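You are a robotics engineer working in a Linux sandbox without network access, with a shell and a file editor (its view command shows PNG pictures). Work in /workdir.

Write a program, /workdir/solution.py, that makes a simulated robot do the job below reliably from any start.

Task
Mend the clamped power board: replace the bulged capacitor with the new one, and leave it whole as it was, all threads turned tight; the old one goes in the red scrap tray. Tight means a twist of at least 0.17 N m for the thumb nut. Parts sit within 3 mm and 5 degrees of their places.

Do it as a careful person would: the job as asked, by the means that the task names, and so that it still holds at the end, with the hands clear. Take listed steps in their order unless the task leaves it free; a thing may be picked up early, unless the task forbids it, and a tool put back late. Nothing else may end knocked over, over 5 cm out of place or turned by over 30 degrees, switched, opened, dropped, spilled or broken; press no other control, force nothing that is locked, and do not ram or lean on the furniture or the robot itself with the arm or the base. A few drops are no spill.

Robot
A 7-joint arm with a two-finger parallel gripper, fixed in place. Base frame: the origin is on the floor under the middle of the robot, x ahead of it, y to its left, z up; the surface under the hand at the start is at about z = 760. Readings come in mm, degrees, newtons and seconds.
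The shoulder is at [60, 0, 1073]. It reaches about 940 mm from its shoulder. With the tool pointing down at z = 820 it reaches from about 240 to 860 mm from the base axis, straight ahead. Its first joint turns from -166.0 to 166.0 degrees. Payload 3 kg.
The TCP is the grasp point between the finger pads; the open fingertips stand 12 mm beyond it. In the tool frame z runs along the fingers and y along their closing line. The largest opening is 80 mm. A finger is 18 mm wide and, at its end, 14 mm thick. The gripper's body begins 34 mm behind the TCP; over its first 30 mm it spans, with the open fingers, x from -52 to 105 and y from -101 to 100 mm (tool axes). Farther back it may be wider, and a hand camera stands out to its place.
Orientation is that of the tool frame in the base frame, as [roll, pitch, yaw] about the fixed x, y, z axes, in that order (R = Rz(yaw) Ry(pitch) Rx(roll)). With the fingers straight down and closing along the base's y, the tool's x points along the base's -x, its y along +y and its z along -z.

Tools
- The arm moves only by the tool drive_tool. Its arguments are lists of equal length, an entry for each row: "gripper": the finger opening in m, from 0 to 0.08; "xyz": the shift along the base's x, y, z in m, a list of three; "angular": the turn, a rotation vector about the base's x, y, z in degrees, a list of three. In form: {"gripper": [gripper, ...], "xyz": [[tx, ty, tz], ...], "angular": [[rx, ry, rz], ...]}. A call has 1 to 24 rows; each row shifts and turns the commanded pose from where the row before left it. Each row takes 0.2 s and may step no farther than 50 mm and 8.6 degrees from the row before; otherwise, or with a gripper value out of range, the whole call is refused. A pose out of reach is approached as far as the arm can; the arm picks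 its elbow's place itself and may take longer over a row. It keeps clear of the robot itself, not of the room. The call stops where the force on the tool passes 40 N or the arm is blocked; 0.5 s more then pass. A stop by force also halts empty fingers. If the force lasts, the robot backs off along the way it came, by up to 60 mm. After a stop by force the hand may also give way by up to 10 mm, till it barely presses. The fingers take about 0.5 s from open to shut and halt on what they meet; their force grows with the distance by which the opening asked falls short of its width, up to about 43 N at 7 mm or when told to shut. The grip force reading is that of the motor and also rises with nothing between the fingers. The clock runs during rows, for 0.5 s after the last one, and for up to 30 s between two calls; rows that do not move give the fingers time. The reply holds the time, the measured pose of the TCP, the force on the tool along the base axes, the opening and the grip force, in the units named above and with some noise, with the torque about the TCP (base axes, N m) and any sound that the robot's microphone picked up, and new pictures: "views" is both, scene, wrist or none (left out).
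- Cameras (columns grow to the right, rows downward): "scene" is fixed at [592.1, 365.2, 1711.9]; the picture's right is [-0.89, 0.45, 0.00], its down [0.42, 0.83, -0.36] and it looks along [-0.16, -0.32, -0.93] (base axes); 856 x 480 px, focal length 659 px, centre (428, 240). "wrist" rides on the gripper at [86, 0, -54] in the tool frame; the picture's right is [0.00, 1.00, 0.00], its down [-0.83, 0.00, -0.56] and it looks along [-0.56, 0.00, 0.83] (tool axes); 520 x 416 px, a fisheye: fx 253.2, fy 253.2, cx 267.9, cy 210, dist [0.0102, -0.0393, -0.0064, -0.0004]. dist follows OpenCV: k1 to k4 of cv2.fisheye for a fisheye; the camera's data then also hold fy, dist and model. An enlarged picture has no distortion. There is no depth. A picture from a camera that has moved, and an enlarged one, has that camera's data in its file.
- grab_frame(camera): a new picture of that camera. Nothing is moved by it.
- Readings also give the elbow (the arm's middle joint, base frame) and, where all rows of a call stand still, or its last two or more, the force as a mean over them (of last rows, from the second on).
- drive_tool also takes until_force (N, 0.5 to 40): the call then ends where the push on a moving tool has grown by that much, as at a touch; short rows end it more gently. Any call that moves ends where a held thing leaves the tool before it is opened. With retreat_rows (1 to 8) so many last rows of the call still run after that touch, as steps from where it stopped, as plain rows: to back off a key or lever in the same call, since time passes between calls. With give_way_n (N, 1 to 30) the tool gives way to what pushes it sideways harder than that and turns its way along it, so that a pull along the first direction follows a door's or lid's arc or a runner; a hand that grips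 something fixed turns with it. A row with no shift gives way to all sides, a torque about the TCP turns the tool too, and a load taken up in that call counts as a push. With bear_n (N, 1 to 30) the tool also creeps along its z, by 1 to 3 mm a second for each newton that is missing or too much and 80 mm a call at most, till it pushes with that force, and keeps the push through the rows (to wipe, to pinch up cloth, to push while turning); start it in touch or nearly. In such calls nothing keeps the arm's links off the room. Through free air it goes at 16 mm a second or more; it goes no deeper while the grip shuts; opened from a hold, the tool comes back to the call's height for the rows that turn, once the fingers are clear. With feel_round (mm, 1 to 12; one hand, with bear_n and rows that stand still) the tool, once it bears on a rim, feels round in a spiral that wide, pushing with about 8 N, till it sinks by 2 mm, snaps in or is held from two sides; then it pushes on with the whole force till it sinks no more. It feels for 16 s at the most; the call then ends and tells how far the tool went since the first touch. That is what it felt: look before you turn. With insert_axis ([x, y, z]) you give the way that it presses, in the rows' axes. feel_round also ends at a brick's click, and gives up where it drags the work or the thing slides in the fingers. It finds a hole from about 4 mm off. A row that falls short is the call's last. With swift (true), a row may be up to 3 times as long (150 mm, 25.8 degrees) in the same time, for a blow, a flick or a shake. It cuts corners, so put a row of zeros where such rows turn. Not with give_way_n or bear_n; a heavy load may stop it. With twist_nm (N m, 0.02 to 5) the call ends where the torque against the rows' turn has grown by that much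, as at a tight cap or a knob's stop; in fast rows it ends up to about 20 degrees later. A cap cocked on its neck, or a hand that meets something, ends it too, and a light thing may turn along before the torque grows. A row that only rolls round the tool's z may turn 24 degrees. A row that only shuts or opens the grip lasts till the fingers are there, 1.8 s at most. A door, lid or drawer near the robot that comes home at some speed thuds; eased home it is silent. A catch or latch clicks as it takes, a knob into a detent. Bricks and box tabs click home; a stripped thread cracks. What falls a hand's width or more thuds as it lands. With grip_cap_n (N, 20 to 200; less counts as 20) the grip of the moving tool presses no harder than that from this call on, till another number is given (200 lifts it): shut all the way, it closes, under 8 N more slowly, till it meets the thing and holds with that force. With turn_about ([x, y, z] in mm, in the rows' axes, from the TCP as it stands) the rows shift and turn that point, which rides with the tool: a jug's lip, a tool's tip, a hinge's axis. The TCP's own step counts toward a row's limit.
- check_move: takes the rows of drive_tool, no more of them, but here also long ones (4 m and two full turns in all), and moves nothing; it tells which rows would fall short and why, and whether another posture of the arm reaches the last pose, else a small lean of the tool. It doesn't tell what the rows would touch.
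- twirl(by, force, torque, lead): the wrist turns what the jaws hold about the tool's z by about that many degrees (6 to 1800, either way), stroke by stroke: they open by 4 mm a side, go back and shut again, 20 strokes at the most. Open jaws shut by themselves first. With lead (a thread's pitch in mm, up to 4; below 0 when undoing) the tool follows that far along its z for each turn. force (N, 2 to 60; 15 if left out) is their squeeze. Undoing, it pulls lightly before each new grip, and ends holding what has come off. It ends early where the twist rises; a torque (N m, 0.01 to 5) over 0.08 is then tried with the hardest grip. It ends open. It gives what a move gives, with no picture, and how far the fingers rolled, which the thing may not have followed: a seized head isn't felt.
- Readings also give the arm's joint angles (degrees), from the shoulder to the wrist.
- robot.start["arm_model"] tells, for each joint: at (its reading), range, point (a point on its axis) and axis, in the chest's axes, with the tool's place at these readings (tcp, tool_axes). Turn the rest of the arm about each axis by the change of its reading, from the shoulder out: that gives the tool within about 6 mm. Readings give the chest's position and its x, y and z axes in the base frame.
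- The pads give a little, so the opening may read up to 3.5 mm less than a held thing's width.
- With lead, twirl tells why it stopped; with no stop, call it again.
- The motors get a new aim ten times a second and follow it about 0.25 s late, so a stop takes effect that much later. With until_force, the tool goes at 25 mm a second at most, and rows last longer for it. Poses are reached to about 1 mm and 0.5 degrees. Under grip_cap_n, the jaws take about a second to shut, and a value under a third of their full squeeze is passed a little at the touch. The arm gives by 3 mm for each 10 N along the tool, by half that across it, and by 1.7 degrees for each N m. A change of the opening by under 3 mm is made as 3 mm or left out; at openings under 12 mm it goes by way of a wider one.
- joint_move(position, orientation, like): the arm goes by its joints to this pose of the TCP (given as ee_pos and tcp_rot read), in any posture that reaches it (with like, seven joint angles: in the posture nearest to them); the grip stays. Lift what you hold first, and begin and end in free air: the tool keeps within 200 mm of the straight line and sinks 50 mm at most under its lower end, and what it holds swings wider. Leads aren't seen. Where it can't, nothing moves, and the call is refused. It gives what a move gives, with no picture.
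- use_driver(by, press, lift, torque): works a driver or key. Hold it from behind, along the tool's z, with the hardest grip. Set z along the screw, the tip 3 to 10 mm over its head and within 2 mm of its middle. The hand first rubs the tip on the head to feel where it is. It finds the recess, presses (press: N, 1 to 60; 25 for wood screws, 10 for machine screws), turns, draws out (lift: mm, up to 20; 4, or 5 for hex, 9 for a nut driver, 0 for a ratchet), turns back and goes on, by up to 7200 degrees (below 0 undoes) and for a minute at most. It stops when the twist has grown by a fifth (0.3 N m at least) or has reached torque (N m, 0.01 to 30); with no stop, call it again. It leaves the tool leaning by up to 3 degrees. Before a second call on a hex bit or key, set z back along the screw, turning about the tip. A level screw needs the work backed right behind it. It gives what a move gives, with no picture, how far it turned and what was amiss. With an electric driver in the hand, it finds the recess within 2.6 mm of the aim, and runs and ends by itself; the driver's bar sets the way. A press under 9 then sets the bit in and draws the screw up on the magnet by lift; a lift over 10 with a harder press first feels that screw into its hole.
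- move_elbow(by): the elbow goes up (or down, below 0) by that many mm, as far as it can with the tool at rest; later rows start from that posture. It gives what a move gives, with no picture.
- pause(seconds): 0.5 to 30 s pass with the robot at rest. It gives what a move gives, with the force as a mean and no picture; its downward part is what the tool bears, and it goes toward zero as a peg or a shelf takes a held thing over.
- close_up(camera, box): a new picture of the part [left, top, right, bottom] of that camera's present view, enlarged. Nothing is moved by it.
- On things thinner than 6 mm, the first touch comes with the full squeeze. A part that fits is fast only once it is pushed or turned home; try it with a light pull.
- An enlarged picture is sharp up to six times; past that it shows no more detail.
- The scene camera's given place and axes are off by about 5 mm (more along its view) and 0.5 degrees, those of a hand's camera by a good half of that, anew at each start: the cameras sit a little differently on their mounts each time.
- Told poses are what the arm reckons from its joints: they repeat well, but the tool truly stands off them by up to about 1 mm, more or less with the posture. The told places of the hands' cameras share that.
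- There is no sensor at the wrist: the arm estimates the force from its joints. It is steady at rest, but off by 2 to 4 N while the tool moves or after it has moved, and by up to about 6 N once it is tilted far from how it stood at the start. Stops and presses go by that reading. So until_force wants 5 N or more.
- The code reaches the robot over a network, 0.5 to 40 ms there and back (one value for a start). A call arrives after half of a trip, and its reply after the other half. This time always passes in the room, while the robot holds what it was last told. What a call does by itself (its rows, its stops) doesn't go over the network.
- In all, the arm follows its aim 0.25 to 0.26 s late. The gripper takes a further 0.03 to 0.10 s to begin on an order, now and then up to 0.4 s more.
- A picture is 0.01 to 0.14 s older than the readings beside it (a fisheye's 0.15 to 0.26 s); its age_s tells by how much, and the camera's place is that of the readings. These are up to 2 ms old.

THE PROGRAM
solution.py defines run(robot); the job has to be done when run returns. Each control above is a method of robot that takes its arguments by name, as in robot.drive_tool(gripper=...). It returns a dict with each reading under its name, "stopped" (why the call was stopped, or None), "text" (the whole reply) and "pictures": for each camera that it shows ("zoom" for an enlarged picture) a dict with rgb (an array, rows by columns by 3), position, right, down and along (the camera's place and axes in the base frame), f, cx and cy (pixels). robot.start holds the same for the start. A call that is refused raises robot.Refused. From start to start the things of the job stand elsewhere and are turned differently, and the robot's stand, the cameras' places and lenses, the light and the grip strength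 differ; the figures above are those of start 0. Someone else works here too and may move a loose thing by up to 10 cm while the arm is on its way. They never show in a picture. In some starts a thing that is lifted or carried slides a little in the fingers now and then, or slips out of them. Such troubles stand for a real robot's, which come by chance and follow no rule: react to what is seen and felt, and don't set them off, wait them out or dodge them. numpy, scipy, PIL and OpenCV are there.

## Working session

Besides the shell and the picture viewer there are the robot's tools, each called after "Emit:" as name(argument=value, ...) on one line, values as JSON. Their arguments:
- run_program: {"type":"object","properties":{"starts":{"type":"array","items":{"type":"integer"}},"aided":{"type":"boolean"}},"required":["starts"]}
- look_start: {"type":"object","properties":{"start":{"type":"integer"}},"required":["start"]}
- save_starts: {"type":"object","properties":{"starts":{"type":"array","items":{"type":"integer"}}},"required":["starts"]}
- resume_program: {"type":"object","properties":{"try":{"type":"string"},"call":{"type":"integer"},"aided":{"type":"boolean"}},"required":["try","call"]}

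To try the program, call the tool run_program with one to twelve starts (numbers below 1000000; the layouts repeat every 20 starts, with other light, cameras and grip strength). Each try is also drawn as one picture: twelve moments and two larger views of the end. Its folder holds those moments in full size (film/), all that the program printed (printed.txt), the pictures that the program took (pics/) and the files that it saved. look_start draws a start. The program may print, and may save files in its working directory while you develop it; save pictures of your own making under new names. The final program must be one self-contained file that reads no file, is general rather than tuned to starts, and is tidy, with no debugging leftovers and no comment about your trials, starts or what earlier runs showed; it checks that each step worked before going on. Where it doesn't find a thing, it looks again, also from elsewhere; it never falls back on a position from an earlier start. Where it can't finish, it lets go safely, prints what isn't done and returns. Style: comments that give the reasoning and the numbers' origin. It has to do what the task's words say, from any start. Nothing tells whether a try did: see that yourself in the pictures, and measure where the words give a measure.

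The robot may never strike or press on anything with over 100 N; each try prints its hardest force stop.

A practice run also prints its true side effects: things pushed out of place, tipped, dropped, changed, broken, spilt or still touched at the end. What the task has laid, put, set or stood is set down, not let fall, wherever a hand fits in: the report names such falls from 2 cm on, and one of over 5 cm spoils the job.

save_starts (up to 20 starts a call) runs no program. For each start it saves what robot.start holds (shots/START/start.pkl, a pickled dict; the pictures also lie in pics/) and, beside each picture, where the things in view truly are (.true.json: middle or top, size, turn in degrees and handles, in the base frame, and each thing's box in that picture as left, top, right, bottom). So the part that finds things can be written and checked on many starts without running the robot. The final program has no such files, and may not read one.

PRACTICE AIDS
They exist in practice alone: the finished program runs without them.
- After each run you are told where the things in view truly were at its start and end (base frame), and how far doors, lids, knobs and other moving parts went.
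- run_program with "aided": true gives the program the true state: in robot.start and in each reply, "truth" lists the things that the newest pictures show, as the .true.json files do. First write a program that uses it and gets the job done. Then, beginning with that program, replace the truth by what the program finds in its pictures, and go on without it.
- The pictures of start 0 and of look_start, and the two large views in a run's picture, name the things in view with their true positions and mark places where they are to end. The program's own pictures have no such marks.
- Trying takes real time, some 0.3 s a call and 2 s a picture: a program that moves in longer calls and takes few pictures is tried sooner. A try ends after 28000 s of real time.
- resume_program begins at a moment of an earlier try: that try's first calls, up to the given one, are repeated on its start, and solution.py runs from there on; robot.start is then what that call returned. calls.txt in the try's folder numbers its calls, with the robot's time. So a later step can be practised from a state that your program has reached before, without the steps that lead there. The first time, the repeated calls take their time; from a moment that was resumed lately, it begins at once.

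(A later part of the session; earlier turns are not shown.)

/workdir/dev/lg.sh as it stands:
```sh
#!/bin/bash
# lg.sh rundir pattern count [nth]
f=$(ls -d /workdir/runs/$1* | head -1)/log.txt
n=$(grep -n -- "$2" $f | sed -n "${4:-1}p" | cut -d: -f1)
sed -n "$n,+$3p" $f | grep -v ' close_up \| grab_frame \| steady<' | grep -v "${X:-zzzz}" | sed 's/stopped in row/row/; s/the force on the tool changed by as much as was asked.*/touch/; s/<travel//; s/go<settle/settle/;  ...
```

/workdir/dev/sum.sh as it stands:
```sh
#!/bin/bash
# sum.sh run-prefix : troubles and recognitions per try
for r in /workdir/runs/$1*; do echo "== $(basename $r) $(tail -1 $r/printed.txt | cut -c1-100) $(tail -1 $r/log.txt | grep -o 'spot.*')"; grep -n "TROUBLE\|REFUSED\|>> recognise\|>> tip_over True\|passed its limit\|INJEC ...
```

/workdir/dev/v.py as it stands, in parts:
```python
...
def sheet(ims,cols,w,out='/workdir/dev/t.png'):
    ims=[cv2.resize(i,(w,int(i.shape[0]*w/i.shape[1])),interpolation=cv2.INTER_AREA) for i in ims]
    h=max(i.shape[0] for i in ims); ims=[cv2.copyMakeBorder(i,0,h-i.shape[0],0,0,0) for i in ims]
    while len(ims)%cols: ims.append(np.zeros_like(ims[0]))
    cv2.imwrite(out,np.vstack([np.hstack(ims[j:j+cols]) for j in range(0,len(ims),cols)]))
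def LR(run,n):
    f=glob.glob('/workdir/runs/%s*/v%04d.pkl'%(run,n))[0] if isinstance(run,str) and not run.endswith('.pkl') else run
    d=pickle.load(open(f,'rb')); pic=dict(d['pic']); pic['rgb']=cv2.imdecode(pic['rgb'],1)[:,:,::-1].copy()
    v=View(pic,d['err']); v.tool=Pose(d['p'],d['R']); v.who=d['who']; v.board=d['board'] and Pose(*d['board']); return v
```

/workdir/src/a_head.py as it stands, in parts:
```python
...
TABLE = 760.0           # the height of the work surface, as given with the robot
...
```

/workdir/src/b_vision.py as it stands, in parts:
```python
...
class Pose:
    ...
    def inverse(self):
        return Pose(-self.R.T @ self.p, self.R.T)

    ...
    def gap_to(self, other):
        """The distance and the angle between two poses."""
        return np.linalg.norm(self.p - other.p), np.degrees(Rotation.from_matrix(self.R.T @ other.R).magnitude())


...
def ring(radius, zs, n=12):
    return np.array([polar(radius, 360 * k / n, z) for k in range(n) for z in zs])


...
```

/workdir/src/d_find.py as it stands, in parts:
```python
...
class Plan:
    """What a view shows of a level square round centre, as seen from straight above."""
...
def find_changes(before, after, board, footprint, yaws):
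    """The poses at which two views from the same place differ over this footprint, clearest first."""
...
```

```bash
cd /workdir; dev/sum.sh 035 | grep -v "recognise bulged.*-> (-2"
```

```text
== 035_start100 The board is mended. spot (160.0 -100.0 8.0|0.0 r0.0 p0.0) cpu 64.374403812
== 035_start101 The board is mended. spot (180.0 -100.0 8.0|0.0 r0.0 p0.0) cpu 94.827374455
323:!!! TROUBLE the bar slipped out of the fingers
336:    >> recognise bar at (159.9 -93.9 7.9|-0.2 r0.0 p0.0) -> (160.6 -94.1 8.2|0.0 r-0.2 p-0.1) cpu 28.1
== 035_start102 The board is mended. spot (160.0 -95.0 8.0|0.0 r0.0 p0.0) cpu 67.65695487
186:!!! TROUBLE the bulged capacitor slipped out of the fingers
198:    >> recognise bulged capacitor at (0.2 -0.1 71.2|0.0 r0.0 p0.0) -> (-1.0 -10.4 41.6|tilt 90 z->85.7 x->174.5) cpu 21.0
== 035_start103 The board is mended. spot (180.0 -95.0 8.0|0.0 r0.0 p0.0) cpu 75.766796676
== 035_start104 Stopped: the thumb nut isn't to be found. Not done: tighten the second nut; see that the bulged capa spot (180.0 -90.0 8.0|0.0 r0.0 p0.0) cpu 941.890082776
466:!!! TROUBLE the thumb nut isn't where it was a moment ago
475:    >> recognise thumb nut at (20.3 -95.2 14.0|-90.0 r0.0 p0.0) -> None cpu 5.0
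495:    >> recognise thumb nut at (294.0 36.0 14.0|90.0 r0.0 p0.0) -> None cpu 10.6
506:    >> recognise thumb nut at (-92.0 14.0 44.0|90.0 r0.0 p0.0) -> None cpu 10.6
521:    >> recognise thumb nut at (260.0 26.0 14.0|90.0 r0.0 p0.0) -> None cpu 10.6
532:    >> recognise thumb nut at (-142.0 26.0 44.0|90.0 r0.0 p0.0) -> None cpu 12.6
546:    >> recognise thumb nut at (278.0 28.0 14.0|90.0 r0.0 p0.0) -> None cpu 18.1
557:    >> recognise thumb nut at (-114.0 16.0 44.0|90.0 r0.0 p0.0) -> None cpu 14.1
558:!!! TROUBLE the thumb nut isn't to be found
562:    >> recognise thumb nut at (20.3 -95.2 14.0|-90.0 r0.0 p0.0) -> None cpu 5.2
576:    >> recognise thumb nut at (12.0 -82.0 14.0|90.0 r0.0 p0.0) -> None cpu 13.2
580:    >> recognise thumb nut at (10.0 -110.0 14.0|90.0 r0.0 p0.0) -> None cpu 5.3
594:    >> recognise thumb nut at (282.0 36.0 14.0|90.0 r0.0 p0.0) -> None cpu 11.0
== 035_start105 The board is mended. spot (-180.0 -100.0 8.0|0.0 r0.0 p0.0) cpu 93.549238447
268:!!! TROUBLE the new capacitor slipped out of the fingers
280:    >> recognise new capacitor at (-0.2 4.1 71.0|0.1 r0.0 p0.0) -> (-0.3 -2.7 66.6|-179.9 r-3.6 p0.4) cpu 13.9
== 035_start107 The board is mended. spot (160.0 -100.0 8.0|0.0 r0.0 p0.0) cpu 194.752124563
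327:!!! TROUBLE the bar doesn't show in the fingers as it should
353:    >> recognise bar at (140.0 -100.3 8.1|0.1 r0.0 p0.0) -> None cpu 27.3
361:    >> recognise bar at (471.2 -139.2 8.1|-149.9 r0.0 p0.0) -> None cpu 18.6
365:    >> recognise bar at (401.9 -177.5 8.1|-152.9 r0.0 p0.0) -> None cpu 16.8
369:    >> recognise bar at (336.9 -208.7 8.1|-155.9 r0.0 p0.0) -> None cpu 16.7
370:!!! TROUBLE the hand can't get there
381:    >> recognise bar at (135.9 -95.9 8.1|-179.9 r0.0 p0.0) -> (181.6 -99.4 6.9|180.0 r-0.0 p0.1) cpu 24.7
384:!!! TROUBLE there is no room for the fingers at the bar
== 035_start109 The board is mended. spot (160.0 -95.0 8.0|0.0 r0.0 p0.0) cpu 58.360076582
```

```bash
cd /workdir; X="go<\|shift<" dev/lg.sh 035_start104 "==== STEP thumb nut screw_on" 52 2 | cut -c1-200 | head -40; grep -n "grab_frame" runs/035_start104/log.txt | awk -F: '$1>440 && $1<530' | cut -c1-60 | tr '\n' ';'
```

```text
==== STEP thumb nut screw_on after call 344
      FIT  nut_shape [352] (20.3 -95.2 14.3|-90.0 r-0.1 p0.1) d [-0.26 -0.04  0.07] hand [ -0.2    0.55 -98.36] 0.89 {'foot': 1.0, 'hole': 1.0, 'rim': 0.87, 'side': 0.5}
    >> find thumb nut (20.3 -95.2 14.3|-90.0 r-0.1 p0.1) mid [ 20.33 -95.18   7.31] cpu 0.2
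    >> tip_over False cpu 0.0
      TRUTH thumb nut(77 -107 7|173 t0)
      FIT  nut_shape [357] (23.3 -92.3 14.3|-90.0 r-0.1 p0.1) d [-0.13  0.   -0.01] hand [ -2.94   2.9  -32.68] 0.02 {'foot': 0.0, 'hole': 0.0, 'rim': 0.04, 'side': 0.0}
      FIT  nut_shape [357] (23.3 -92.3 14.3|-90.0 r-0.1 p0.1) d [-0.13  0.   -0.01] hand [ -2.94   2.9  -32.68] 0.02 {'foot': 0.0, 'hole': 0.0, 'rim': 0.04, 'side': 0.0}
!!! TROUBLE the thumb nut isn't where it was a moment ago
      FIT  nut_shape [362] (31.2 -80.6 14.7|-90.0 r-0.1 p0.2) d [1.17 0.09 0.39] hand [-14.02  11.37 -96.58] 0.02 {'foot': 0.0, 'hole': 0.0, 'rim': 0.04, 'side': 0.0}
    >> recognise thumb nut at (20.3 -95.2 14.0|-90.0 r0.0 p0.0) -> None cpu 5.0
      FIT  nut_shape [381, 385, 389] (262.0 9.1 55.6|tilt 94 z->-157.9 x->26.0) d [-0.21 -0.11  0.35] hand [ 16.32  16.02 -56.33] 0.24 {'foot': 0.06, 'hole': 0.0, 'rim': 0.4, 'side': 0.14}
    >> recognise thumb nut at (294.0 36.0 14.0|90.0 r0.0 p0.0) -> None cpu 10.6
452:348 grab_frame look<overview<remember;479:371 grab_frame look<places_to_search<find;484:377 grab_frame look<places_to_search<find;510:406 grab_frame look<places_to_search<find;
```

```bash
cd /workdir; cat > dev/t.py <<'E'
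exec(open('/workdir/dev/v.py').read())
run='035_start104'
ims=[]
for a,b in ((348,371),(45,371)):
    A,B=LR(run,a),LR(run,b); board=B.board
    print(A.tool.gap_to(B.tool))
    ch=find_changes(A,B,board,ring(7,(0,),8),(0,)); print([board.inverse()(c.p).round(0).tolist() for c in ch])
    old,new=(Plan(v,board.p,330,1.25,TABLE+10) for v in (A,B))
    ratio=np.log((new.rgb+20)/(old.rgb+20)); ratio=np.abs(ratio-np.median(ratio[old.seen&new.seen],axis=0)).max(axis=2)
    ims+=[old.rgb[::-1,:,::-1].astype(np.uint8),new.rgb[::-1,:,::-1].astype(np.uint8),cv2.cvtColor(np.clip(ratio[::-1]*600,0,255).astype(np.uint8),8)]
sheet(ims,3,530)
E
python dev/t.py
```

```text
(np.float64(0.7681145747869023), np.float64(0.33174133243608167))
[[16.0, -104.0, 10.0], [16.0, -100.0, 10.0], [16.0, -98.0, 10.0], [16.0, -92.0, 10.0], [16.0, -90.0, 10.0], [16.0, -96.0, 10.0], [16.0, -94.0, 10.0], [16.0, -86.0, 10.0], [16.0, -88.0, 10.0], [14.0, -104.0, 10.0], [14.0, -102.0, 10.0], [14.0, -98.0, 10.0], [14.0, -100.0, 10.0], [14.0, -94.0, 10.0], [14.0, -96.0, 10.0], [80.0, -110.0, 10.0], [76.0, -106.0, 10.0], [76.0, -108.0, 10.0], [68.0, -108.0, 10.0], [68.0, -110.0, 10.0], [68.0, -112.0, 10.0], [70.0, -100.0, 10.0], [70.0, -102.0, 10.0], [70.0, -104.0, 10.0], [70.0, -106.0, 10.0], [70.0, -108.0, 10.0], [70.0, -110.0, 10.0], [70.0, -112.0, 10.0], [72.0, -100.0, 10.0], [72.0, -102.0, 10.0], [16.0, -102.0, 10.0], [18.0, -98.0, 10.0], [18.0, -100.0, 10.0], [18.0, -86.0, 10.0], [18.0, -88.0, 10.0], [18.0, -90.0, 10.0], [18.0, -92.0, 10.0], [18.0, -94.0, 10.0], [18.0, -96.0, 10.0], [20.0, -86.0, 10.0], [20.0, -88.0, 10.0], [18.0, -102.0, 10.0], [18.0, -104.0, 10.0], [20.0, -90.0, 10.0], [20.0, -92.0, 10.0], [20.0, -96.0, 10.0], [20.0, -94.0, 10.0], [24.0, -88.0, 10.0], [24.0, -90.0, 10.0], [20.0, -98.0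, 10.0], [20.0, -100.0, 10.0], [20.0, -102.0, 10.0], [20.0, -104.0, 10.0], [22.0, -86.0, 10.0], [22.0, -88.0, 10.0], [22.0, -90.0, 10.0], [22.0, -92.0, 10.0], [22.0, -94.0, 10.0], [22.0, -96.0, 10.0], [22.0, -98.0, 10.0], [22.0, -100.0, 10.0], [22.0, -102.0, 10.0], [22.0, -104.0, 10.0], [26.0, -90.0, 10.0], [26.0, -92.0, 10.0], [24.0, -92.0, 10.0], [24.0, -94.0, 10.0], [24.0, -96.0, 10.0], [24.0, -98.0, 10.0], [24.0, -100.0, 10.0], [24.0, -102.0, 10.0], [26.0, -98.0, 10.0], [26.0, -100.0, 10.0], [26.0, -94.0, 10.0], [26.0, -96.0, 10.0], [26.0, -102.0, 10.0], [68.0, -106.0, 10.0], [68.0, -104.0, 10.0], [68.0, -102.0, 10.0], [80.0, -112.0, 10.0], [78.0, -108.0, 10.0], [78.0, -110.0, 10.0], [76.0, -110.0, 10.0], [76.0, -112.0, 10.0], [76.0, -114.0, 10.0], [78.0, -102.0, 10.0], [78.0, -104.0, 10.0], [78.0, -106.0, 10.0], [80.0, -104.0, 10.0], [80.0, -106.0, 10.0], [78.0, -112.0, 10.0], [80.0, -102.0, 10.0], [80.0, -108.0, 10.0], [76.0, -102.0, 10.0], [72.0, -104.0, 10.0], [72.0, -106.0, 10.0], [72.0, -108.0, 10.0], [72.0, -110.0, 10.0], [72.0, -112.0, 10.0], [72.0, -114.0, 10.0], [74.0, -100.0, 10.0], [74.0, -102.0, 10.0], [74.0, -104.0, 10.0], [74.0, -112.0, 10.0], [74.0, -106.0, 10.0], [74.0, -108.0, 10.0], [74.0, -110.0, 10.0], [76.0, -100.0, 10.0], [74.0, -114.0, 10.0], [76.0, -104.0, 10.0], [450.0, -140.0, 10.0], [-450.0, -162.0, 10.0], [422.0, -152.0, 10.0], [-112.0, 408.0, 10.0], [368.0, -182.0, 10.0], [394.0, -168.0, 10.0], [284.0, -222.0, 10.0], [280.0, -226.0, 10.0], [344.0, -198.0, 10.0], [320.0, -210.0, 10.0], [250.0, -240.0, 10.0], [254.0, -236.0, 10.0], [-372.0, -200.0, 10.0], [-396.0, -186.0, 10.0], [134.0, 396.0, 10.0], [-94.0, 290.0, 10.0], [-70.0, -48.0, 10.0], [118.0, 322.0, 10.0], [-30.0, 126.0, 10.0], [-28.0, 104.0, 40.0], [-52.0, 108.0, 10.0], [102.0, 300.0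, 10.0], [-108.0, 370.0, 10.0], [-146.0, 366.0, 10.0], [130.0, 432.0, 10.0], [-124.0, 296.0, 10.0], [-62.0, -52.0, 40.0], [50.0, -6.0, 40.0], [70.0, 62.0, 40.0], [44.0, -50.0, 40.0], [74.0, 450.0, 10.0], [46.0, -44.0, 10.0], [-44.0, 304.0, 10.0]]
(np.float64(0.6403124237433416), np.float64(0.33189912811309125))
[[278.0, 28.0, 10.0], [-114.0, 16.0, 40.0], [-114.0, 14.0, 40.0], [-114.0, 12.0, 40.0], [-112.0, 16.0, 40.0], [-112.0, 14.0, 40.0], [-112.0, 12.0, 40.0], [-112.0, 10.0, 40.0], [-110.0, 20.0, 40.0], [-110.0, 18.0, 40.0], [-110.0, 16.0, 40.0], [-110.0, 14.0, 40.0], [-110.0, 12.0, 40.0], [-110.0, 10.0, 40.0], [262.0, 22.0, 10.0], [262.0, 20.0, 10.0], [264.0, 36.0, 10.0], [264.0, 34.0, 10.0], [264.0, 32.0, 10.0], [264.0, 30.0, 10.0], [264.0, 28.0, 10.0], [264.0, 26.0, 10.0], [260.0, 22.0, 10.0], [260.0, 20.0, 10.0], [262.0, 34.0, 10.0], [262.0, 32.0, 10.0], [262.0, 30.0, 10.0], [262.0, 28.0, 10.0], [262.0, 26.0, 10.0], [262.0, 24.0, 10.0], [258.0, 22.0, 10.0], [258.0, 20.0, 10.0], [260.0, 34.0, 10.0], [260.0, 32.0, 10.0], [260.0, 30.0, 10.0], [260.0, 28.0, 10.0], [260.0, 26.0, 10.0], [260.0, 24.0, 10.0], [256.0, 24.0, 10.0], [256.0, 22.0, 10.0], [256.0, 20.0, 10.0], [258.0, 32.0, 10.0], [258.0, 30.0, 10.0], [258.0, 28.0, 10.0], [258.0, 26.0, 10.0], [258.0, 24.0, 10.0], [-234.0, 6.0, 10.0], [-234.0, 4.0, 10.0], [-234.0, 2.0, 10.0], [-234.0, 0.0, 10.0], [-234.0, -2.0, 10.0], [-234.0, -4.0, 10.0], [-234.0, -6.0, 10.0], [-234.0, -8.0, 10.0], [-236.0, -4.0, 10.0], [-236.0, -6.0, 10.0], [-236.0, -8.0, 10.0], [-236.0, -10.0, 10.0], [-236.0, -12.0, 10.0], [-236.0, -14.0, 10.0], [-236.0, -16.0, 10.0], [-234.0, 8.0, 10.0], [-236.0, 6.0, 10.0], [-236.0, 4.0, 10.0], [-236.0, 2.0, 10.0], [-236.0, 0.0, 10.0], [-236.0, -2.0, 10.0], [-0.0, -4.0, 40.0], [-230.0, 4.0, 10.0], [-230.0, 2.0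, 10.0], [-230.0, 0.0, 10.0], [-230.0, -2.0, 10.0], [-230.0, -4.0, 10.0], [-230.0, -6.0, 10.0], [-230.0, -8.0, 10.0], [-230.0, -10.0, 10.0], [-232.0, -12.0, 10.0], [-232.0, -14.0, 10.0], [-232.0, -16.0, 10.0], [-232.0, -18.0, 10.0], [-232.0, -20.0, 10.0], [-230.0, 10.0, 10.0], [-230.0, 8.0, 10.0], [-230.0, 6.0, 10.0], [-232.0, 4.0, 10.0], [-232.0, 2.0, 10.0], [-232.0, 0.0, 10.0], [-232.0, -2.0, 10.0], [-232.0, -4.0, 10.0], [-232.0, -6.0, 10.0], [-232.0, -8.0, 10.0], [-232.0, -10.0, 10.0], [-234.0, -10.0, 10.0], [-234.0, -12.0, 10.0], [-234.0, -14.0, 10.0], [-234.0, -16.0, 10.0], [-232.0, 12.0, 10.0], [-232.0, 10.0, 10.0], [-232.0, 8.0, 10.0], [-232.0, 6.0, 10.0], [-226.0, 4.0, 10.0], [-226.0, 2.0, 10.0], [-226.0, 0.0, 10.0], [-226.0, -2.0, 10.0], [-226.0, -4.0, 10.0], [-226.0, -6.0, 10.0], [-226.0, -8.0, 10.0], [-226.0, -10.0, 10.0], [-228.0, -14.0, 10.0], [-228.0, -16.0, 10.0], [-228.0, -18.0, 10.0], [-228.0, -20.0, 10.0], [-228.0, -22.0, 10.0], [-228.0, -24.0, 10.0], [-226.0, 8.0, 10.0], [-226.0, 6.0, 10.0], [-228.0, 2.0, 10.0], [-228.0, 0.0, 10.0], [-228.0, -2.0, 10.0], [-228.0, -4.0, 10.0], [-228.0, -6.0, 10.0], [-228.0, -8.0, 10.0], [-228.0, -10.0, 10.0], [-228.0, -12.0, 10.0], [-230.0, -12.0, 10.0], [-230.0, -14.0, 10.0], [-230.0, -16.0, 10.0], [-230.0, -18.0, 10.0], [-230.0, -20.0, 10.0], [-228.0, 8.0, 10.0], [-228.0, 6.0, 10.0], [-228.0, 4.0, 10.0], [-224.0, -26.0, 10.0], [-222.0, 8.0, 10.0], [-222.0, 6.0, 10.0], [-222.0, 4.0, 10.0], [-222.0, 2.0, 10.0], [-222.0, 0.0, 10.0], [-222.0, -2.0, 10.0], [-222.0, -4.0, 10.0], [-224.0, -10.0, 10.0], [-224.0, -12.0, 10.0], [-224.0, -14.0, 10.0], [-224.0, -16.0, 10.0], [-224.0, -18.0, 10.0], [-224.0, -20.0, 10.0], [-224.0, -22.0, 10.0], [-224.0, -24.0, 10.0], [-224.0, 6.0, 10.0], [-224.0, 4.0, 10.0], [-224.0, 2.0, 10.0], [-224.0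, 0.0, 10.0], [-224.0, -2.0, 10.0], [-224.0, -4.0, 10.0], [-224.0, -6.0, 10.0], [-224.0, -8.0, 10.0], [-226.0, -12.0, 10.0], [-226.0, -14.0, 10.0], [-226.0, -16.0, 10.0], [-226.0, -18.0, 10.0], [-226.0, -20.0, 10.0], [-226.0, -22.0, 10.0], [-226.0, -24.0, 10.0], [-224.0, 8.0, 10.0], [-220.0, -18.0, 10.0], [-220.0, -20.0, 10.0], [-220.0, -22.0, 10.0], [-220.0, -24.0, 10.0], [-220.0, -26.0, 10.0], [-220.0, -28.0, 10.0], [-218.0, 6.0, 10.0], [-218.0, 4.0, 10.0], [-220.0, -2.0, 10.0], [-220.0, -4.0, 10.0], [-220.0, -6.0, 10.0], [-220.0, -8.0, 10.0], [-220.0, -10.0, 10.0], [-220.0, -12.0, 10.0], [-220.0, -14.0, 10.0], [-220.0, -16.0, 10.0], [-222.0, -22.0, 10.0], [-222.0, -24.0, 10.0], [-222.0, -26.0, 10.0], [-220.0, 8.0, 10.0], [-220.0, 6.0, 10.0], [-220.0, 4.0, 10.0], [-220.0, 2.0, 10.0], [-220.0, 0.0, 10.0], [-222.0, -6.0, 10.0], [-222.0, -8.0, 10.0], [-222.0, -10.0, 10.0], [-222.0, -12.0, 10.0], [-222.0, -14.0, 10.0], [-222.0, -16.0, 10.0], [-222.0, -18.0, 10.0], [-222.0, -20.0, 10.0], [-216.0, -10.0, 10.0], [-216.0, -12.0, 10.0], [-216.0, -14.0, 10.0], [-216.0, -16.0, 10.0], [-216.0, -18.0, 10.0], [-216.0, -20.0, 10.0], [-216.0, -22.0, 10.0], [-216.0, -24.0, 10.0], [-216.0, 6.0, 10.0], [-216.0, 4.0, 10.0], [-216.0, 2.0, 10.0], [-216.0, 0.0, 10.0], [-216.0, -2.0, 10.0], [-216.0, -4.0, 10.0], [-216.0, -6.0, 10.0], [-216.0, -8.0, 10.0], [-218.0, -14.0, 10.0], [-218.0, -16.0, 10.0], [-218.0, -18.0, 10.0], [-218.0, -20.0, 10.0], [-218.0, -22.0, 10.0], [-218.0, -24.0, 10.0], [-218.0, -26.0, 10.0], [-218.0, -28.0, 10.0], [-218.0, 2.0, 10.0], [-218.0, 0.0, 10.0], [-218.0, -2.0, 10.0], [-218.0, -4.0, 10.0], [-218.0, -6.0, 10.0], [-218.0, -8.0, 10.0], [-218.0, -10.0, 10.0], [-218.0, -12.0, 10.0], [-212.0, -6.0, 10.0], [-212.0, -8.0, 10.0], [-212.0, -10.0, 10.0], [-212.0, -12.0, 10.0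], [-212.0, -14.0, 10.0], [-212.0, -16.0, 10.0], [-212.0, -18.0, 10.0], [-212.0, -20.0, 10.0], [-214.0, -22.0, 10.0], [-214.0, -24.0, 10.0], [-214.0, -26.0, 10.0], [-214.0, -28.0, 10.0], [-212.0, 2.0, 10.0], [-212.0, 0.0, 10.0], [-212.0, -2.0, 10.0], [-212.0, -4.0, 10.0], [-214.0, -6.0, 10.0], [-214.0, -8.0, 10.0], [-214.0, -10.0, 10.0], [-214.0, -12.0, 10.0], [-214.0, -14.0, 10.0], [-214.0, -16.0, 10.0], [-214.0, -18.0, 10.0], [-214.0, -20.0, 10.0], [-216.0, -26.0, 10.0], [-216.0, -28.0, 10.0], [-214.0, 6.0, 10.0], [-214.0, 4.0, 10.0], [-214.0, 2.0, 10.0], [-214.0, 0.0, 10.0], [-214.0, -2.0, 10.0], [-214.0, -4.0, 10.0], [-208.0, -12.0, 10.0], [-208.0, -14.0, 10.0], [-208.0, -16.0, 10.0], [-208.0, -18.0, 10.0], [-208.0, -20.0, 10.0], [-208.0, -22.0, 10.0], [-208.0, -24.0, 10.0], [-208.0, -26.0, 10.0], [-210.0, -24.0, 10.0], [-210.0, -26.0, 10.0], [-210.0, -28.0, 10.0], [-210.0, -30.0, 10.0], [-208.0, -4.0, 10.0], [-208.0, -6.0, 10.0], [-208.0, -8.0, 10.0], [-208.0, -10.0, 10.0], [-210.0, -8.0, 10.0], [-210.0, -10.0, 10.0], [-210.0, -12.0, 10.0], [-210.0, -14.0, 10.0], [-210.0, -16.0, 10.0], [-210.0, -18.0, 10.0], [-210.0, -20.0, 10.0], [-210.0, -22.0, 10.0], [-212.0, -22.0, 10.0], [-212.0, -24.0, 10.0], [-212.0, -26.0, 10.0], [-212.0, -28.0, 10.0], [-210.0, 0.0, 10.0], [-210.0, -2.0, 10.0], [-210.0, -4.0, 10.0], [-210.0, -6.0, 10.0], [-126.0, 24.0, 10.0], [-126.0, 22.0, 10.0], [-124.0, 28.0, 10.0], [-124.0, 26.0, 10.0], [-124.0, 24.0, 10.0], [-124.0, 22.0, 10.0], [-124.0, 20.0, 10.0], [-122.0, 32.0, 10.0], [-204.0, -14.0, 10.0], [-204.0, -16.0, 10.0], [-128.0, 24.0, 10.0], [-126.0, 28.0, 10.0], [-126.0, 26.0, 10.0], [-206.0, -20.0, 10.0], [-206.0, -22.0, 10.0], [-206.0, -24.0, 10.0], [-206.0, -26.0, 10.0], [-206.0, -28.0, 10.0], [-206.0, -30.0, 10.0], [-206.0, -32.0, 10.0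], [-204.0, -12.0, 10.0], [-208.0, -28.0, 10.0], [-208.0, -30.0, 10.0], [-206.0, -8.0, 10.0], [-206.0, -10.0, 10.0], [-206.0, -12.0, 10.0], [-206.0, -14.0, 10.0], [-206.0, -16.0, 10.0], [-206.0, -18.0, 10.0], [-116.0, 36.0, 10.0], [-116.0, 34.0, 10.0], [-116.0, 32.0, 10.0], [-116.0, 30.0, 10.0], [-116.0, 28.0, 10.0], [-116.0, 26.0, 10.0], [-116.0, 24.0, 10.0], [-116.0, 22.0, 10.0], [-118.0, 32.0, 10.0], [-118.0, 30.0, 10.0], [-118.0, 28.0, 10.0], [-118.0, 26.0, 10.0], [-118.0, 24.0, 10.0], [-118.0, 22.0, 10.0], [-118.0, 20.0, 10.0], [-118.0, 18.0, 10.0], [-120.0, 28.0, 10.0], [-120.0, 26.0, 10.0], [-120.0, 24.0, 10.0], [-120.0, 22.0, 10.0], [-120.0, 20.0, 10.0], [-120.0, 18.0, 10.0], [-118.0, 36.0, 10.0], [-118.0, 34.0, 10.0], [-122.0, 30.0, 10.0], [-122.0, 28.0, 10.0], [-122.0, 26.0, 10.0], [-122.0, 24.0, 10.0], [-122.0, 22.0, 10.0], [-122.0, 20.0, 10.0], [-120.0, 32.0, 10.0], [-120.0, 30.0, 10.0], [68.0, -106.0, 10.0], [68.0, -108.0, 10.0], [68.0, -110.0, 10.0], [68.0, -112.0, 10.0], [70.0, -100.0, 10.0], [70.0, -102.0, 10.0], [70.0, -104.0, 10.0], [70.0, -106.0, 10.0], [68.0, -104.0, 10.0], [-114.0, 24.0, 10.0], [-114.0, 22.0, 10.0], [-114.0, 20.0, 10.0], [-114.0, 18.0, 10.0], [-116.0, 20.0, 10.0], [-116.0, 18.0, 10.0], [-114.0, 36.0, 10.0], [-114.0, 34.0, 10.0], [-114.0, 32.0, 10.0], [-114.0, 30.0, 10.0], [-114.0, 28.0, 10.0], [-114.0, 26.0, 10.0], [76.0, -108.0, 10.0], [76.0, -110.0, 10.0], [76.0, -112.0, 10.0], [78.0, -102.0, 10.0], [78.0, -104.0, 10.0], [78.0, -106.0, 10.0], [78.0, -108.0, 10.0], [78.0, -110.0, 10.0], [74.0, -106.0, 10.0], [74.0, -108.0, 10.0], [74.0, -110.0, 10.0], [74.0, -112.0, 10.0], [74.0, -114.0, 10.0], [76.0, -102.0, 10.0], [76.0, -104.0, 10.0], [76.0, -106.0, 10.0], [72.0, -106.0, 10.0], [72.0, -108.0, 10.0], [72.0, -110.0, 10.0], [72.0, -112.0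, 10.0], [72.0, -114.0, 10.0], [74.0, -100.0, 10.0], [74.0, -102.0, 10.0], [74.0, -104.0, 10.0], [70.0, -108.0, 10.0], [70.0, -110.0, 10.0], [70.0, -112.0, 10.0], [72.0, -100.0, 10.0], [72.0, -102.0, 10.0], [72.0, -104.0, 10.0], [246.0, 18.0, 10.0], [246.0, 16.0, 10.0], [246.0, 14.0, 10.0], [246.0, 12.0, 10.0], [248.0, 26.0, 10.0], [248.0, 24.0, 10.0], [248.0, 22.0, 10.0], [244.0, 22.0, 10.0], [244.0, 20.0, 10.0], [244.0, 18.0, 10.0], [244.0, 16.0, 10.0], [244.0, 14.0, 10.0], [246.0, 24.0, 10.0], [246.0, 22.0, 10.0], [246.0, 20.0, 10.0], [240.0, 22.0, 10.0], [240.0, 20.0, 10.0], [242.0, 22.0, 10.0], [242.0, 20.0, 10.0], [242.0, 18.0, 10.0], [242.0, 16.0, 10.0], [244.0, 24.0, 10.0], [78.0, -112.0, 10.0], [80.0, -102.0, 10.0], [80.0, -104.0, 10.0], [80.0, -106.0, 10.0], [80.0, -108.0, 10.0], [80.0, -110.0, 10.0], [80.0, -112.0, 10.0], [254.0, 24.0, 10.0], [254.0, 22.0, 10.0], [254.0, 20.0, 10.0], [254.0, 18.0, 10.0], [256.0, 32.0, 10.0], [256.0, 30.0, 10.0], [256.0, 28.0, 10.0], [256.0, 26.0, 10.0], [252.0, 24.0, 10.0], [252.0, 22.0, 10.0], [252.0, 20.0, 10.0], [252.0, 18.0, 10.0], [252.0, 16.0, 10.0], [254.0, 30.0, 10.0], [254.0, 28.0, 10.0], [254.0, 26.0, 10.0], [250.0, 22.0, 10.0], [250.0, 20.0, 10.0], [250.0, 18.0, 10.0], [250.0, 16.0, 10.0], [250.0, 14.0, 10.0], [252.0, 30.0, 10.0], [252.0, 28.0, 10.0], [252.0, 26.0, 10.0], [248.0, 20.0, 10.0], [248.0, 18.0, 10.0], [248.0, 16.0, 10.0], [248.0, 14.0, 10.0], [248.0, 12.0, 10.0], [250.0, 28.0, 10.0], [250.0, 26.0, 10.0], [250.0, 24.0, 10.0], [274.0, 26.0, 10.0], [276.0, 36.0, 10.0], [276.0, 34.0, 10.0], [276.0, 32.0, 10.0], [276.0, 30.0, 10.0], [276.0, 28.0, 10.0], [278.0, 30.0, 10.0], [-110.0, 8.0, 40.0], [270.0, 30.0, 10.0], [270.0, 26.0, 10.0], [270.0, 24.0, 10.0], [272.0, 34.0, 10.0], [272.0, 32.0, 10.0], [272.0, 26.0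, 10.0], [274.0, 36.0, 10.0], [274.0, 34.0, 10.0], [266.0, 22.0, 10.0], [268.0, 38.0, 10.0], [268.0, 36.0, 10.0], [268.0, 30.0, 10.0], [268.0, 28.0, 10.0], [268.0, 26.0, 10.0], [268.0, 24.0, 10.0], [270.0, 38.0, 10.0], [264.0, 24.0, 10.0], [264.0, 22.0, 10.0], [266.0, 34.0, 10.0], [266.0, 32.0, 10.0], [266.0, 30.0, 10.0], [266.0, 28.0, 10.0], [266.0, 26.0, 10.0], [266.0, 24.0, 10.0], [-102.0, 20.0, 40.0], [-102.0, 18.0, 40.0], [-102.0, 16.0, 40.0], [-102.0, 14.0, 40.0], [-102.0, 12.0, 40.0], [-102.0, 10.0, 40.0], [-104.0, 22.0, 40.0], [-104.0, 20.0, 40.0], [-104.0, 18.0, 40.0], [-104.0, 16.0, 40.0], [-104.0, 14.0, 40.0], [-104.0, 12.0, 40.0], [-104.0, 10.0, 40.0], [-104.0, 8.0, 40.0], [-106.0, 22.0, 40.0], [-106.0, 20.0, 40.0], [-106.0, 18.0, 40.0], [-106.0, 16.0, 40.0], [-106.0, 14.0, 40.0], [-106.0, 12.0, 40.0], [-106.0, 10.0, 40.0], [-106.0, 8.0, 40.0], [-108.0, 20.0, 40.0], [-108.0, 18.0, 40.0], [-108.0, 16.0, 40.0], [-108.0, 14.0, 40.0], [-108.0, 12.0, 40.0], [-108.0, 10.0, 40.0], [-108.0, 8.0, 40.0], [-106.0, 24.0, 40.0], [132.0, 408.0, 10.0], [-450.0, -160.0, 10.0], [66.0, 58.0, 40.0], [-398.0, -184.0, 10.0], [450.0, -140.0, 10.0], [-160.0, 412.0, 10.0], [-108.0, 286.0, 10.0], [72.0, 424.0, 10.0], [-186.0, 450.0, 10.0], [404.0, -162.0, 10.0], [-318.0, -220.0, 10.0], [364.0, -184.0, 10.0], [-48.0, 400.0, 10.0], [334.0, -198.0, 10.0], [-110.0, 398.0, 10.0], [-134.0, 344.0, 10.0], [-40.0, 56.0, 40.0], [100.0, 292.0, 10.0], [-108.0, 368.0, 10.0], [-52.0, 116.0, 10.0], [-56.0, 2.0, 40.0], [-268.0, -234.0, 10.0], [-106.0, 424.0, 10.0], [-48.0, 98.0, 40.0], [246.0, -240.0, 10.0], [-104.0, 450.0, 10.0], [66.0, 340.0, 10.0], [-110.0, 128.0, 10.0], [-94.0, 106.0, 40.0], [72.0, 110.0, 10.0], [-82.0, -46.0, 10.0], [-70.0, -54.0, 40.0], [20.0, -46.0, 10.0], [18.0, -50.0, 40.0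], [-84.0, 70.0, 40.0]]
```

View /workdir/dev/t.png

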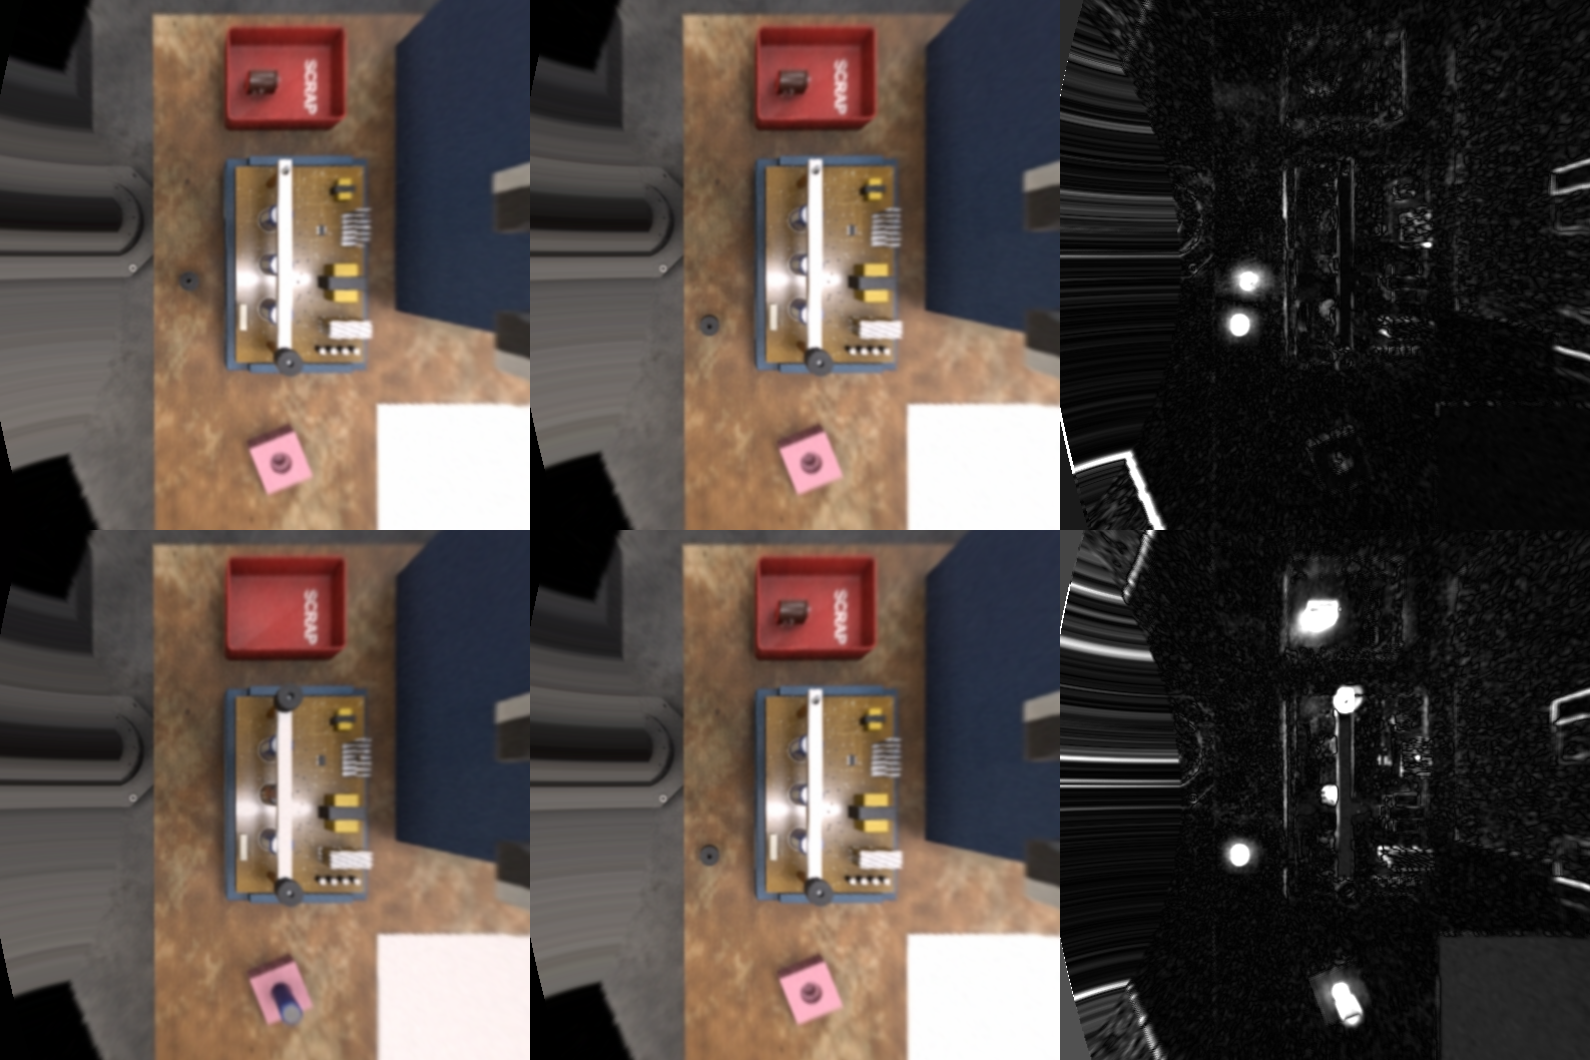

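```bash
cd /workdir; sed -n 305,400p runs/035_start107/log.txt | grep "FIT\|TRUTH hold\|>>\|!!!\|feel\|CHECK" | cut -c1-205 | uniq | head -40
```

```text
      FIT  bar_shape [243] (139.4 -88.0 8.0|0.3 r0.2 p-0.1) d [4.36 4.98 0.15] hand [ -6.18  11.47 -37.53] 0.58 {'end': 0.39, 'hole': 0.23, 'side': 0.79}
249 t659 shift<feel_to<take<fetch<lay_bar (144.3 -87.5 14.8|0.2 r0.1 p-0.1) F [0.7, 0.7, 1.9] w 22.0 0.1 q7 -153.8  
      TRUTH hold-down bar(197 -87 4|0 t0)
      TRUTH hold-down bar(197 -87 26|0 t0)
    >> take bar fitting w13.0 tool [5.  0.  6.5] [0. 0. 0.] cpu 4.0
      TRUTH hold-down bar(196 -87 103|0 t0)
      TRUTH hold-down bar(58 0 106|0 t0)
      TRUTH hold-down bar(58 0 105|0 t0)
      FIT  bar_shape [256] (-3.3 1.2 109.6|-0.3 r0.2 p1.9) d [-0.13  1.24  6.2 ] hand [-8.97  0.77 -6.34] 0.45 {'end': 0.5, 'hole': 0.0, 'side': 0.65}
      FIT  bar_shape [256] (-3.3 1.2 110.1|-0.4 r0.2 p1.6) d [-0.14  1.26  6.71] hand [-8.99  0.78 -5.83] 0.45 {'end': 0.5, 'hole': 0.0, 'side': 0.65}
!!! TROUBLE the bar doesn't show in the fingers as it should
      TRUTH hold-down bar(197 -100 105|0 t0)
261 t678 shift<feel_to<travel<set_down<park (144.5 -99.9 35.2|0.0 r-0.1 p-0.4) F [1.1, 0.3, 1.5] w 11.9 38.9 q7 -152.7  
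      TRUTH hold-down bar(197 -100 25|0 t0)
262 t681 shift<feel_to<set_down<park (145.0 -100.3 14.5|0.0 r-0.1 p-0.4) F [0.8, 0.2, 4.3] w 11.9 39.0 q7 -155.2  stopped in row 13: the force on the tool changed by as much as was asked; the commanded pos
      TRUTH hold-down bar(197 -100 4|0 t0)
    >> park bar(140.0 -100.3 7.9|0.1 r-0.0 p-0.3) cpu 1.3
      FIT  bar_shape [270] (145.2 -100.5 8.0|0.1 r-0.0 p-0.3) d [ 0.04 -0.51  0.13] hand [   0.77    4.43 -104.94] 0.51 {'end': 0.21, 'hole': 0.09, 'side': 0.78}
      FIT  bar_shape [274, 278, 282] (142.9 -139.7 67.4|tilt 90 z->-86.3 x->3.7) d [-1.29  0.98  0.49] hand [ -2.18   4.38 -55.57] 0.36 {'end': 0.49, 'side': 0.33}
    >> recognise bar at (140.0 -100.3 8.1|0.1 r0.0 p0.0) -> None cpu 27.3
    >> recognise bar at (471.2 -139.2 8.1|-149.9 r0.0 p0.0) -> None cpu 18.6
    >> recognise bar at (401.9 -177.5 8.1|-152.9 r0.0 p0.0) -> None cpu 16.8
    >> recognise bar at (336.9 -208.7 8.1|-155.9 r0.0 p0.0) -> None cpu 16.7
!!! TROUBLE the hand can't get there
      FIT  bar_shape [303, 307, 311] (181.6 -99.4 6.9|180.0 r-0.0 p0.1) d [ 2.12 -2.14 -3.95] hand [ -37.78  -49.24 -116.31] 0.62 {'end': 0.2, 'hole': 0.26, 'side': 0.89}
    >> recognise bar at (135.9 -95.9 8.1|-179.9 r0.0 p0.0) -> (181.6 -99.4 6.9|180.0 r-0.0 p0.1) cpu 24.7
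    >> find bar (181.6 -99.4 6.9|-0.0 r0.0 p-0.1) mid [181.65 -99.41   2.93] cpu 116.6
    >> tip_over False cpu 0.0
!!! TROUBLE there is no room for the fingers at the bar
      FIT  bar_shape [315] (196.7 -99.8 7.3|-0.3 r0.0 p-0.5) d [ 1.76 -2.54  0.33] hand [   1.07   14.7  -104.53] 0.99 {'end': 1.0, 'hole': 0.95, 'side': 1.0}
    >> find bar (196.7 -99.8 7.3|-0.3 r0.0 p-0.5) mid [196.72 -99.77   3.26] cpu 0.4
    >> tip_over False cpu 0.0
318 t861 shift<feel_to<travel<take<fetch<lay_bar (191.0 -99.7 45.1|179.8 r-0.0 p0.5) F [0.1, -0.6, 3.4] w 39.9 0.0 q7 8.4  
      FIT  bar_shape [320] (197.2 -99.5 6.8|0.1 r0.0 p-0.1) d [ 0.57 -0.2  -0.45] hand [ -5.9   -0.25 -38.31] 0.90 {'end': 1.0, 'hole': 0.64, 'side': 1.0}
```

```bash
cd /workdir; cat > dev/shares.py <<'E'
import re,sys,glob,collections,numpy as np
D=collections.defaultdict(list)
for pat in sys.argv[1:]:
  for f in glob.glob('/workdir/runs/%s*/log.txt'%pat):
    who={}; last={}
    for l in open(f):
        m=re.match(r'(\d+) (close_up|grab_frame) (\S+)',l)
        if m: who[int(m.group(1))]=[w for w in m.group(3).split('<') if w not in('look','look_at','refit','measure')][0]
        m=re.match(r'\s+FIT +(\S+) \[(\d+).*\] (\d\.\d\d) \{',l)
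        if m: last[int(m.group(2))]=(m.group(1),float(m.group(3)))
    for n,(s,v) in last.items(): D[who[n][:12],s].append(v)
for k in sorted(D): v=np.sort(D[k]); print(k,len(v),v[:9].tolist(),'med',np.median(v))
E
python dev/shares.py 034 035
```

```text
('check_hold', 'bar_shape') 25 [0.45, 0.76, 0.83, 0.87, 0.87, 0.88, 0.88, 0.88, 0.89] med 0.9
('check_hold', 'keyed_cap_shape') 25 [0.76, 0.79, 0.79, 0.79, 0.8, 0.81, 0.81, 0.81, 0.81] med 0.83
('check_hold', 'nut_shape') 46 [0.91, 0.91, 0.92, 0.92, 0.92, 0.93, 0.93, 0.93, 0.94] med 0.96
('is_still_at', 'bar_shape') 38 [0.51, 0.92, 0.92, 0.93, 0.93, 0.93, 0.93, 0.94, 0.94] med 0.99
('is_still_at', 'cap_shape') 47 [0.14, 0.14, 0.15, 0.15, 0.16, 0.16, 0.17, 0.18, 0.18] med 0.76
('is_still_at', 'nut_shape') 95 [0.02, 0.88, 0.88, 0.88, 0.89, 0.89, 0.9, 0.9, 0.91] med 0.94
('plug_in', 'socket_shape') 13 [0.99, 0.99, 0.99, 1.0, 1.0, 1.0, 1.0, 1.0, 1.0] med 1.0
('recognise', 'bar_shape') 3 [0.36, 0.62, 0.96] med 0.62
('recognise', 'cap_shape') 18 [0.64, 0.64, 0.65, 0.68, 0.68, 0.7, 0.7, 0.7, 0.7] med 0.705
('recognise', 'nut_shape') 64 [0.2, 0.2, 0.21, 0.21, 0.22, 0.22, 0.22, 0.22, 0.23] med 0.32
('sight', 'nut_shape') 96 [0.85, 0.88, 0.89, 0.89, 0.89, 0.89, 0.89, 0.9, 0.9] med 0.93
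('take', 'bar_shape') 14 [0.58, 0.9, 0.93, 0.97, 0.98, 0.98, 0.99, 1.0, 1.0] med 0.995
('take', 'cap_shape') 1 [0.76] med 0.76
('take', 'keyed_cap_shape') 13 [0.65, 0.65, 0.66, 0.68, 0.69, 0.69, 0.69, 0.7, 0.7] med 0.69
('take', 'nut_shape') 24 [0.02, 0.93, 0.93, 0.93, 0.93, 0.94, 0.94, 0.95, 0.95] med 0.97
('turn_nut', 'nut_shape') 147 [0.71, 0.84, 0.84, 0.84, 0.85, 0.85, 0.88, 0.88, 0.88] med 0.96
```

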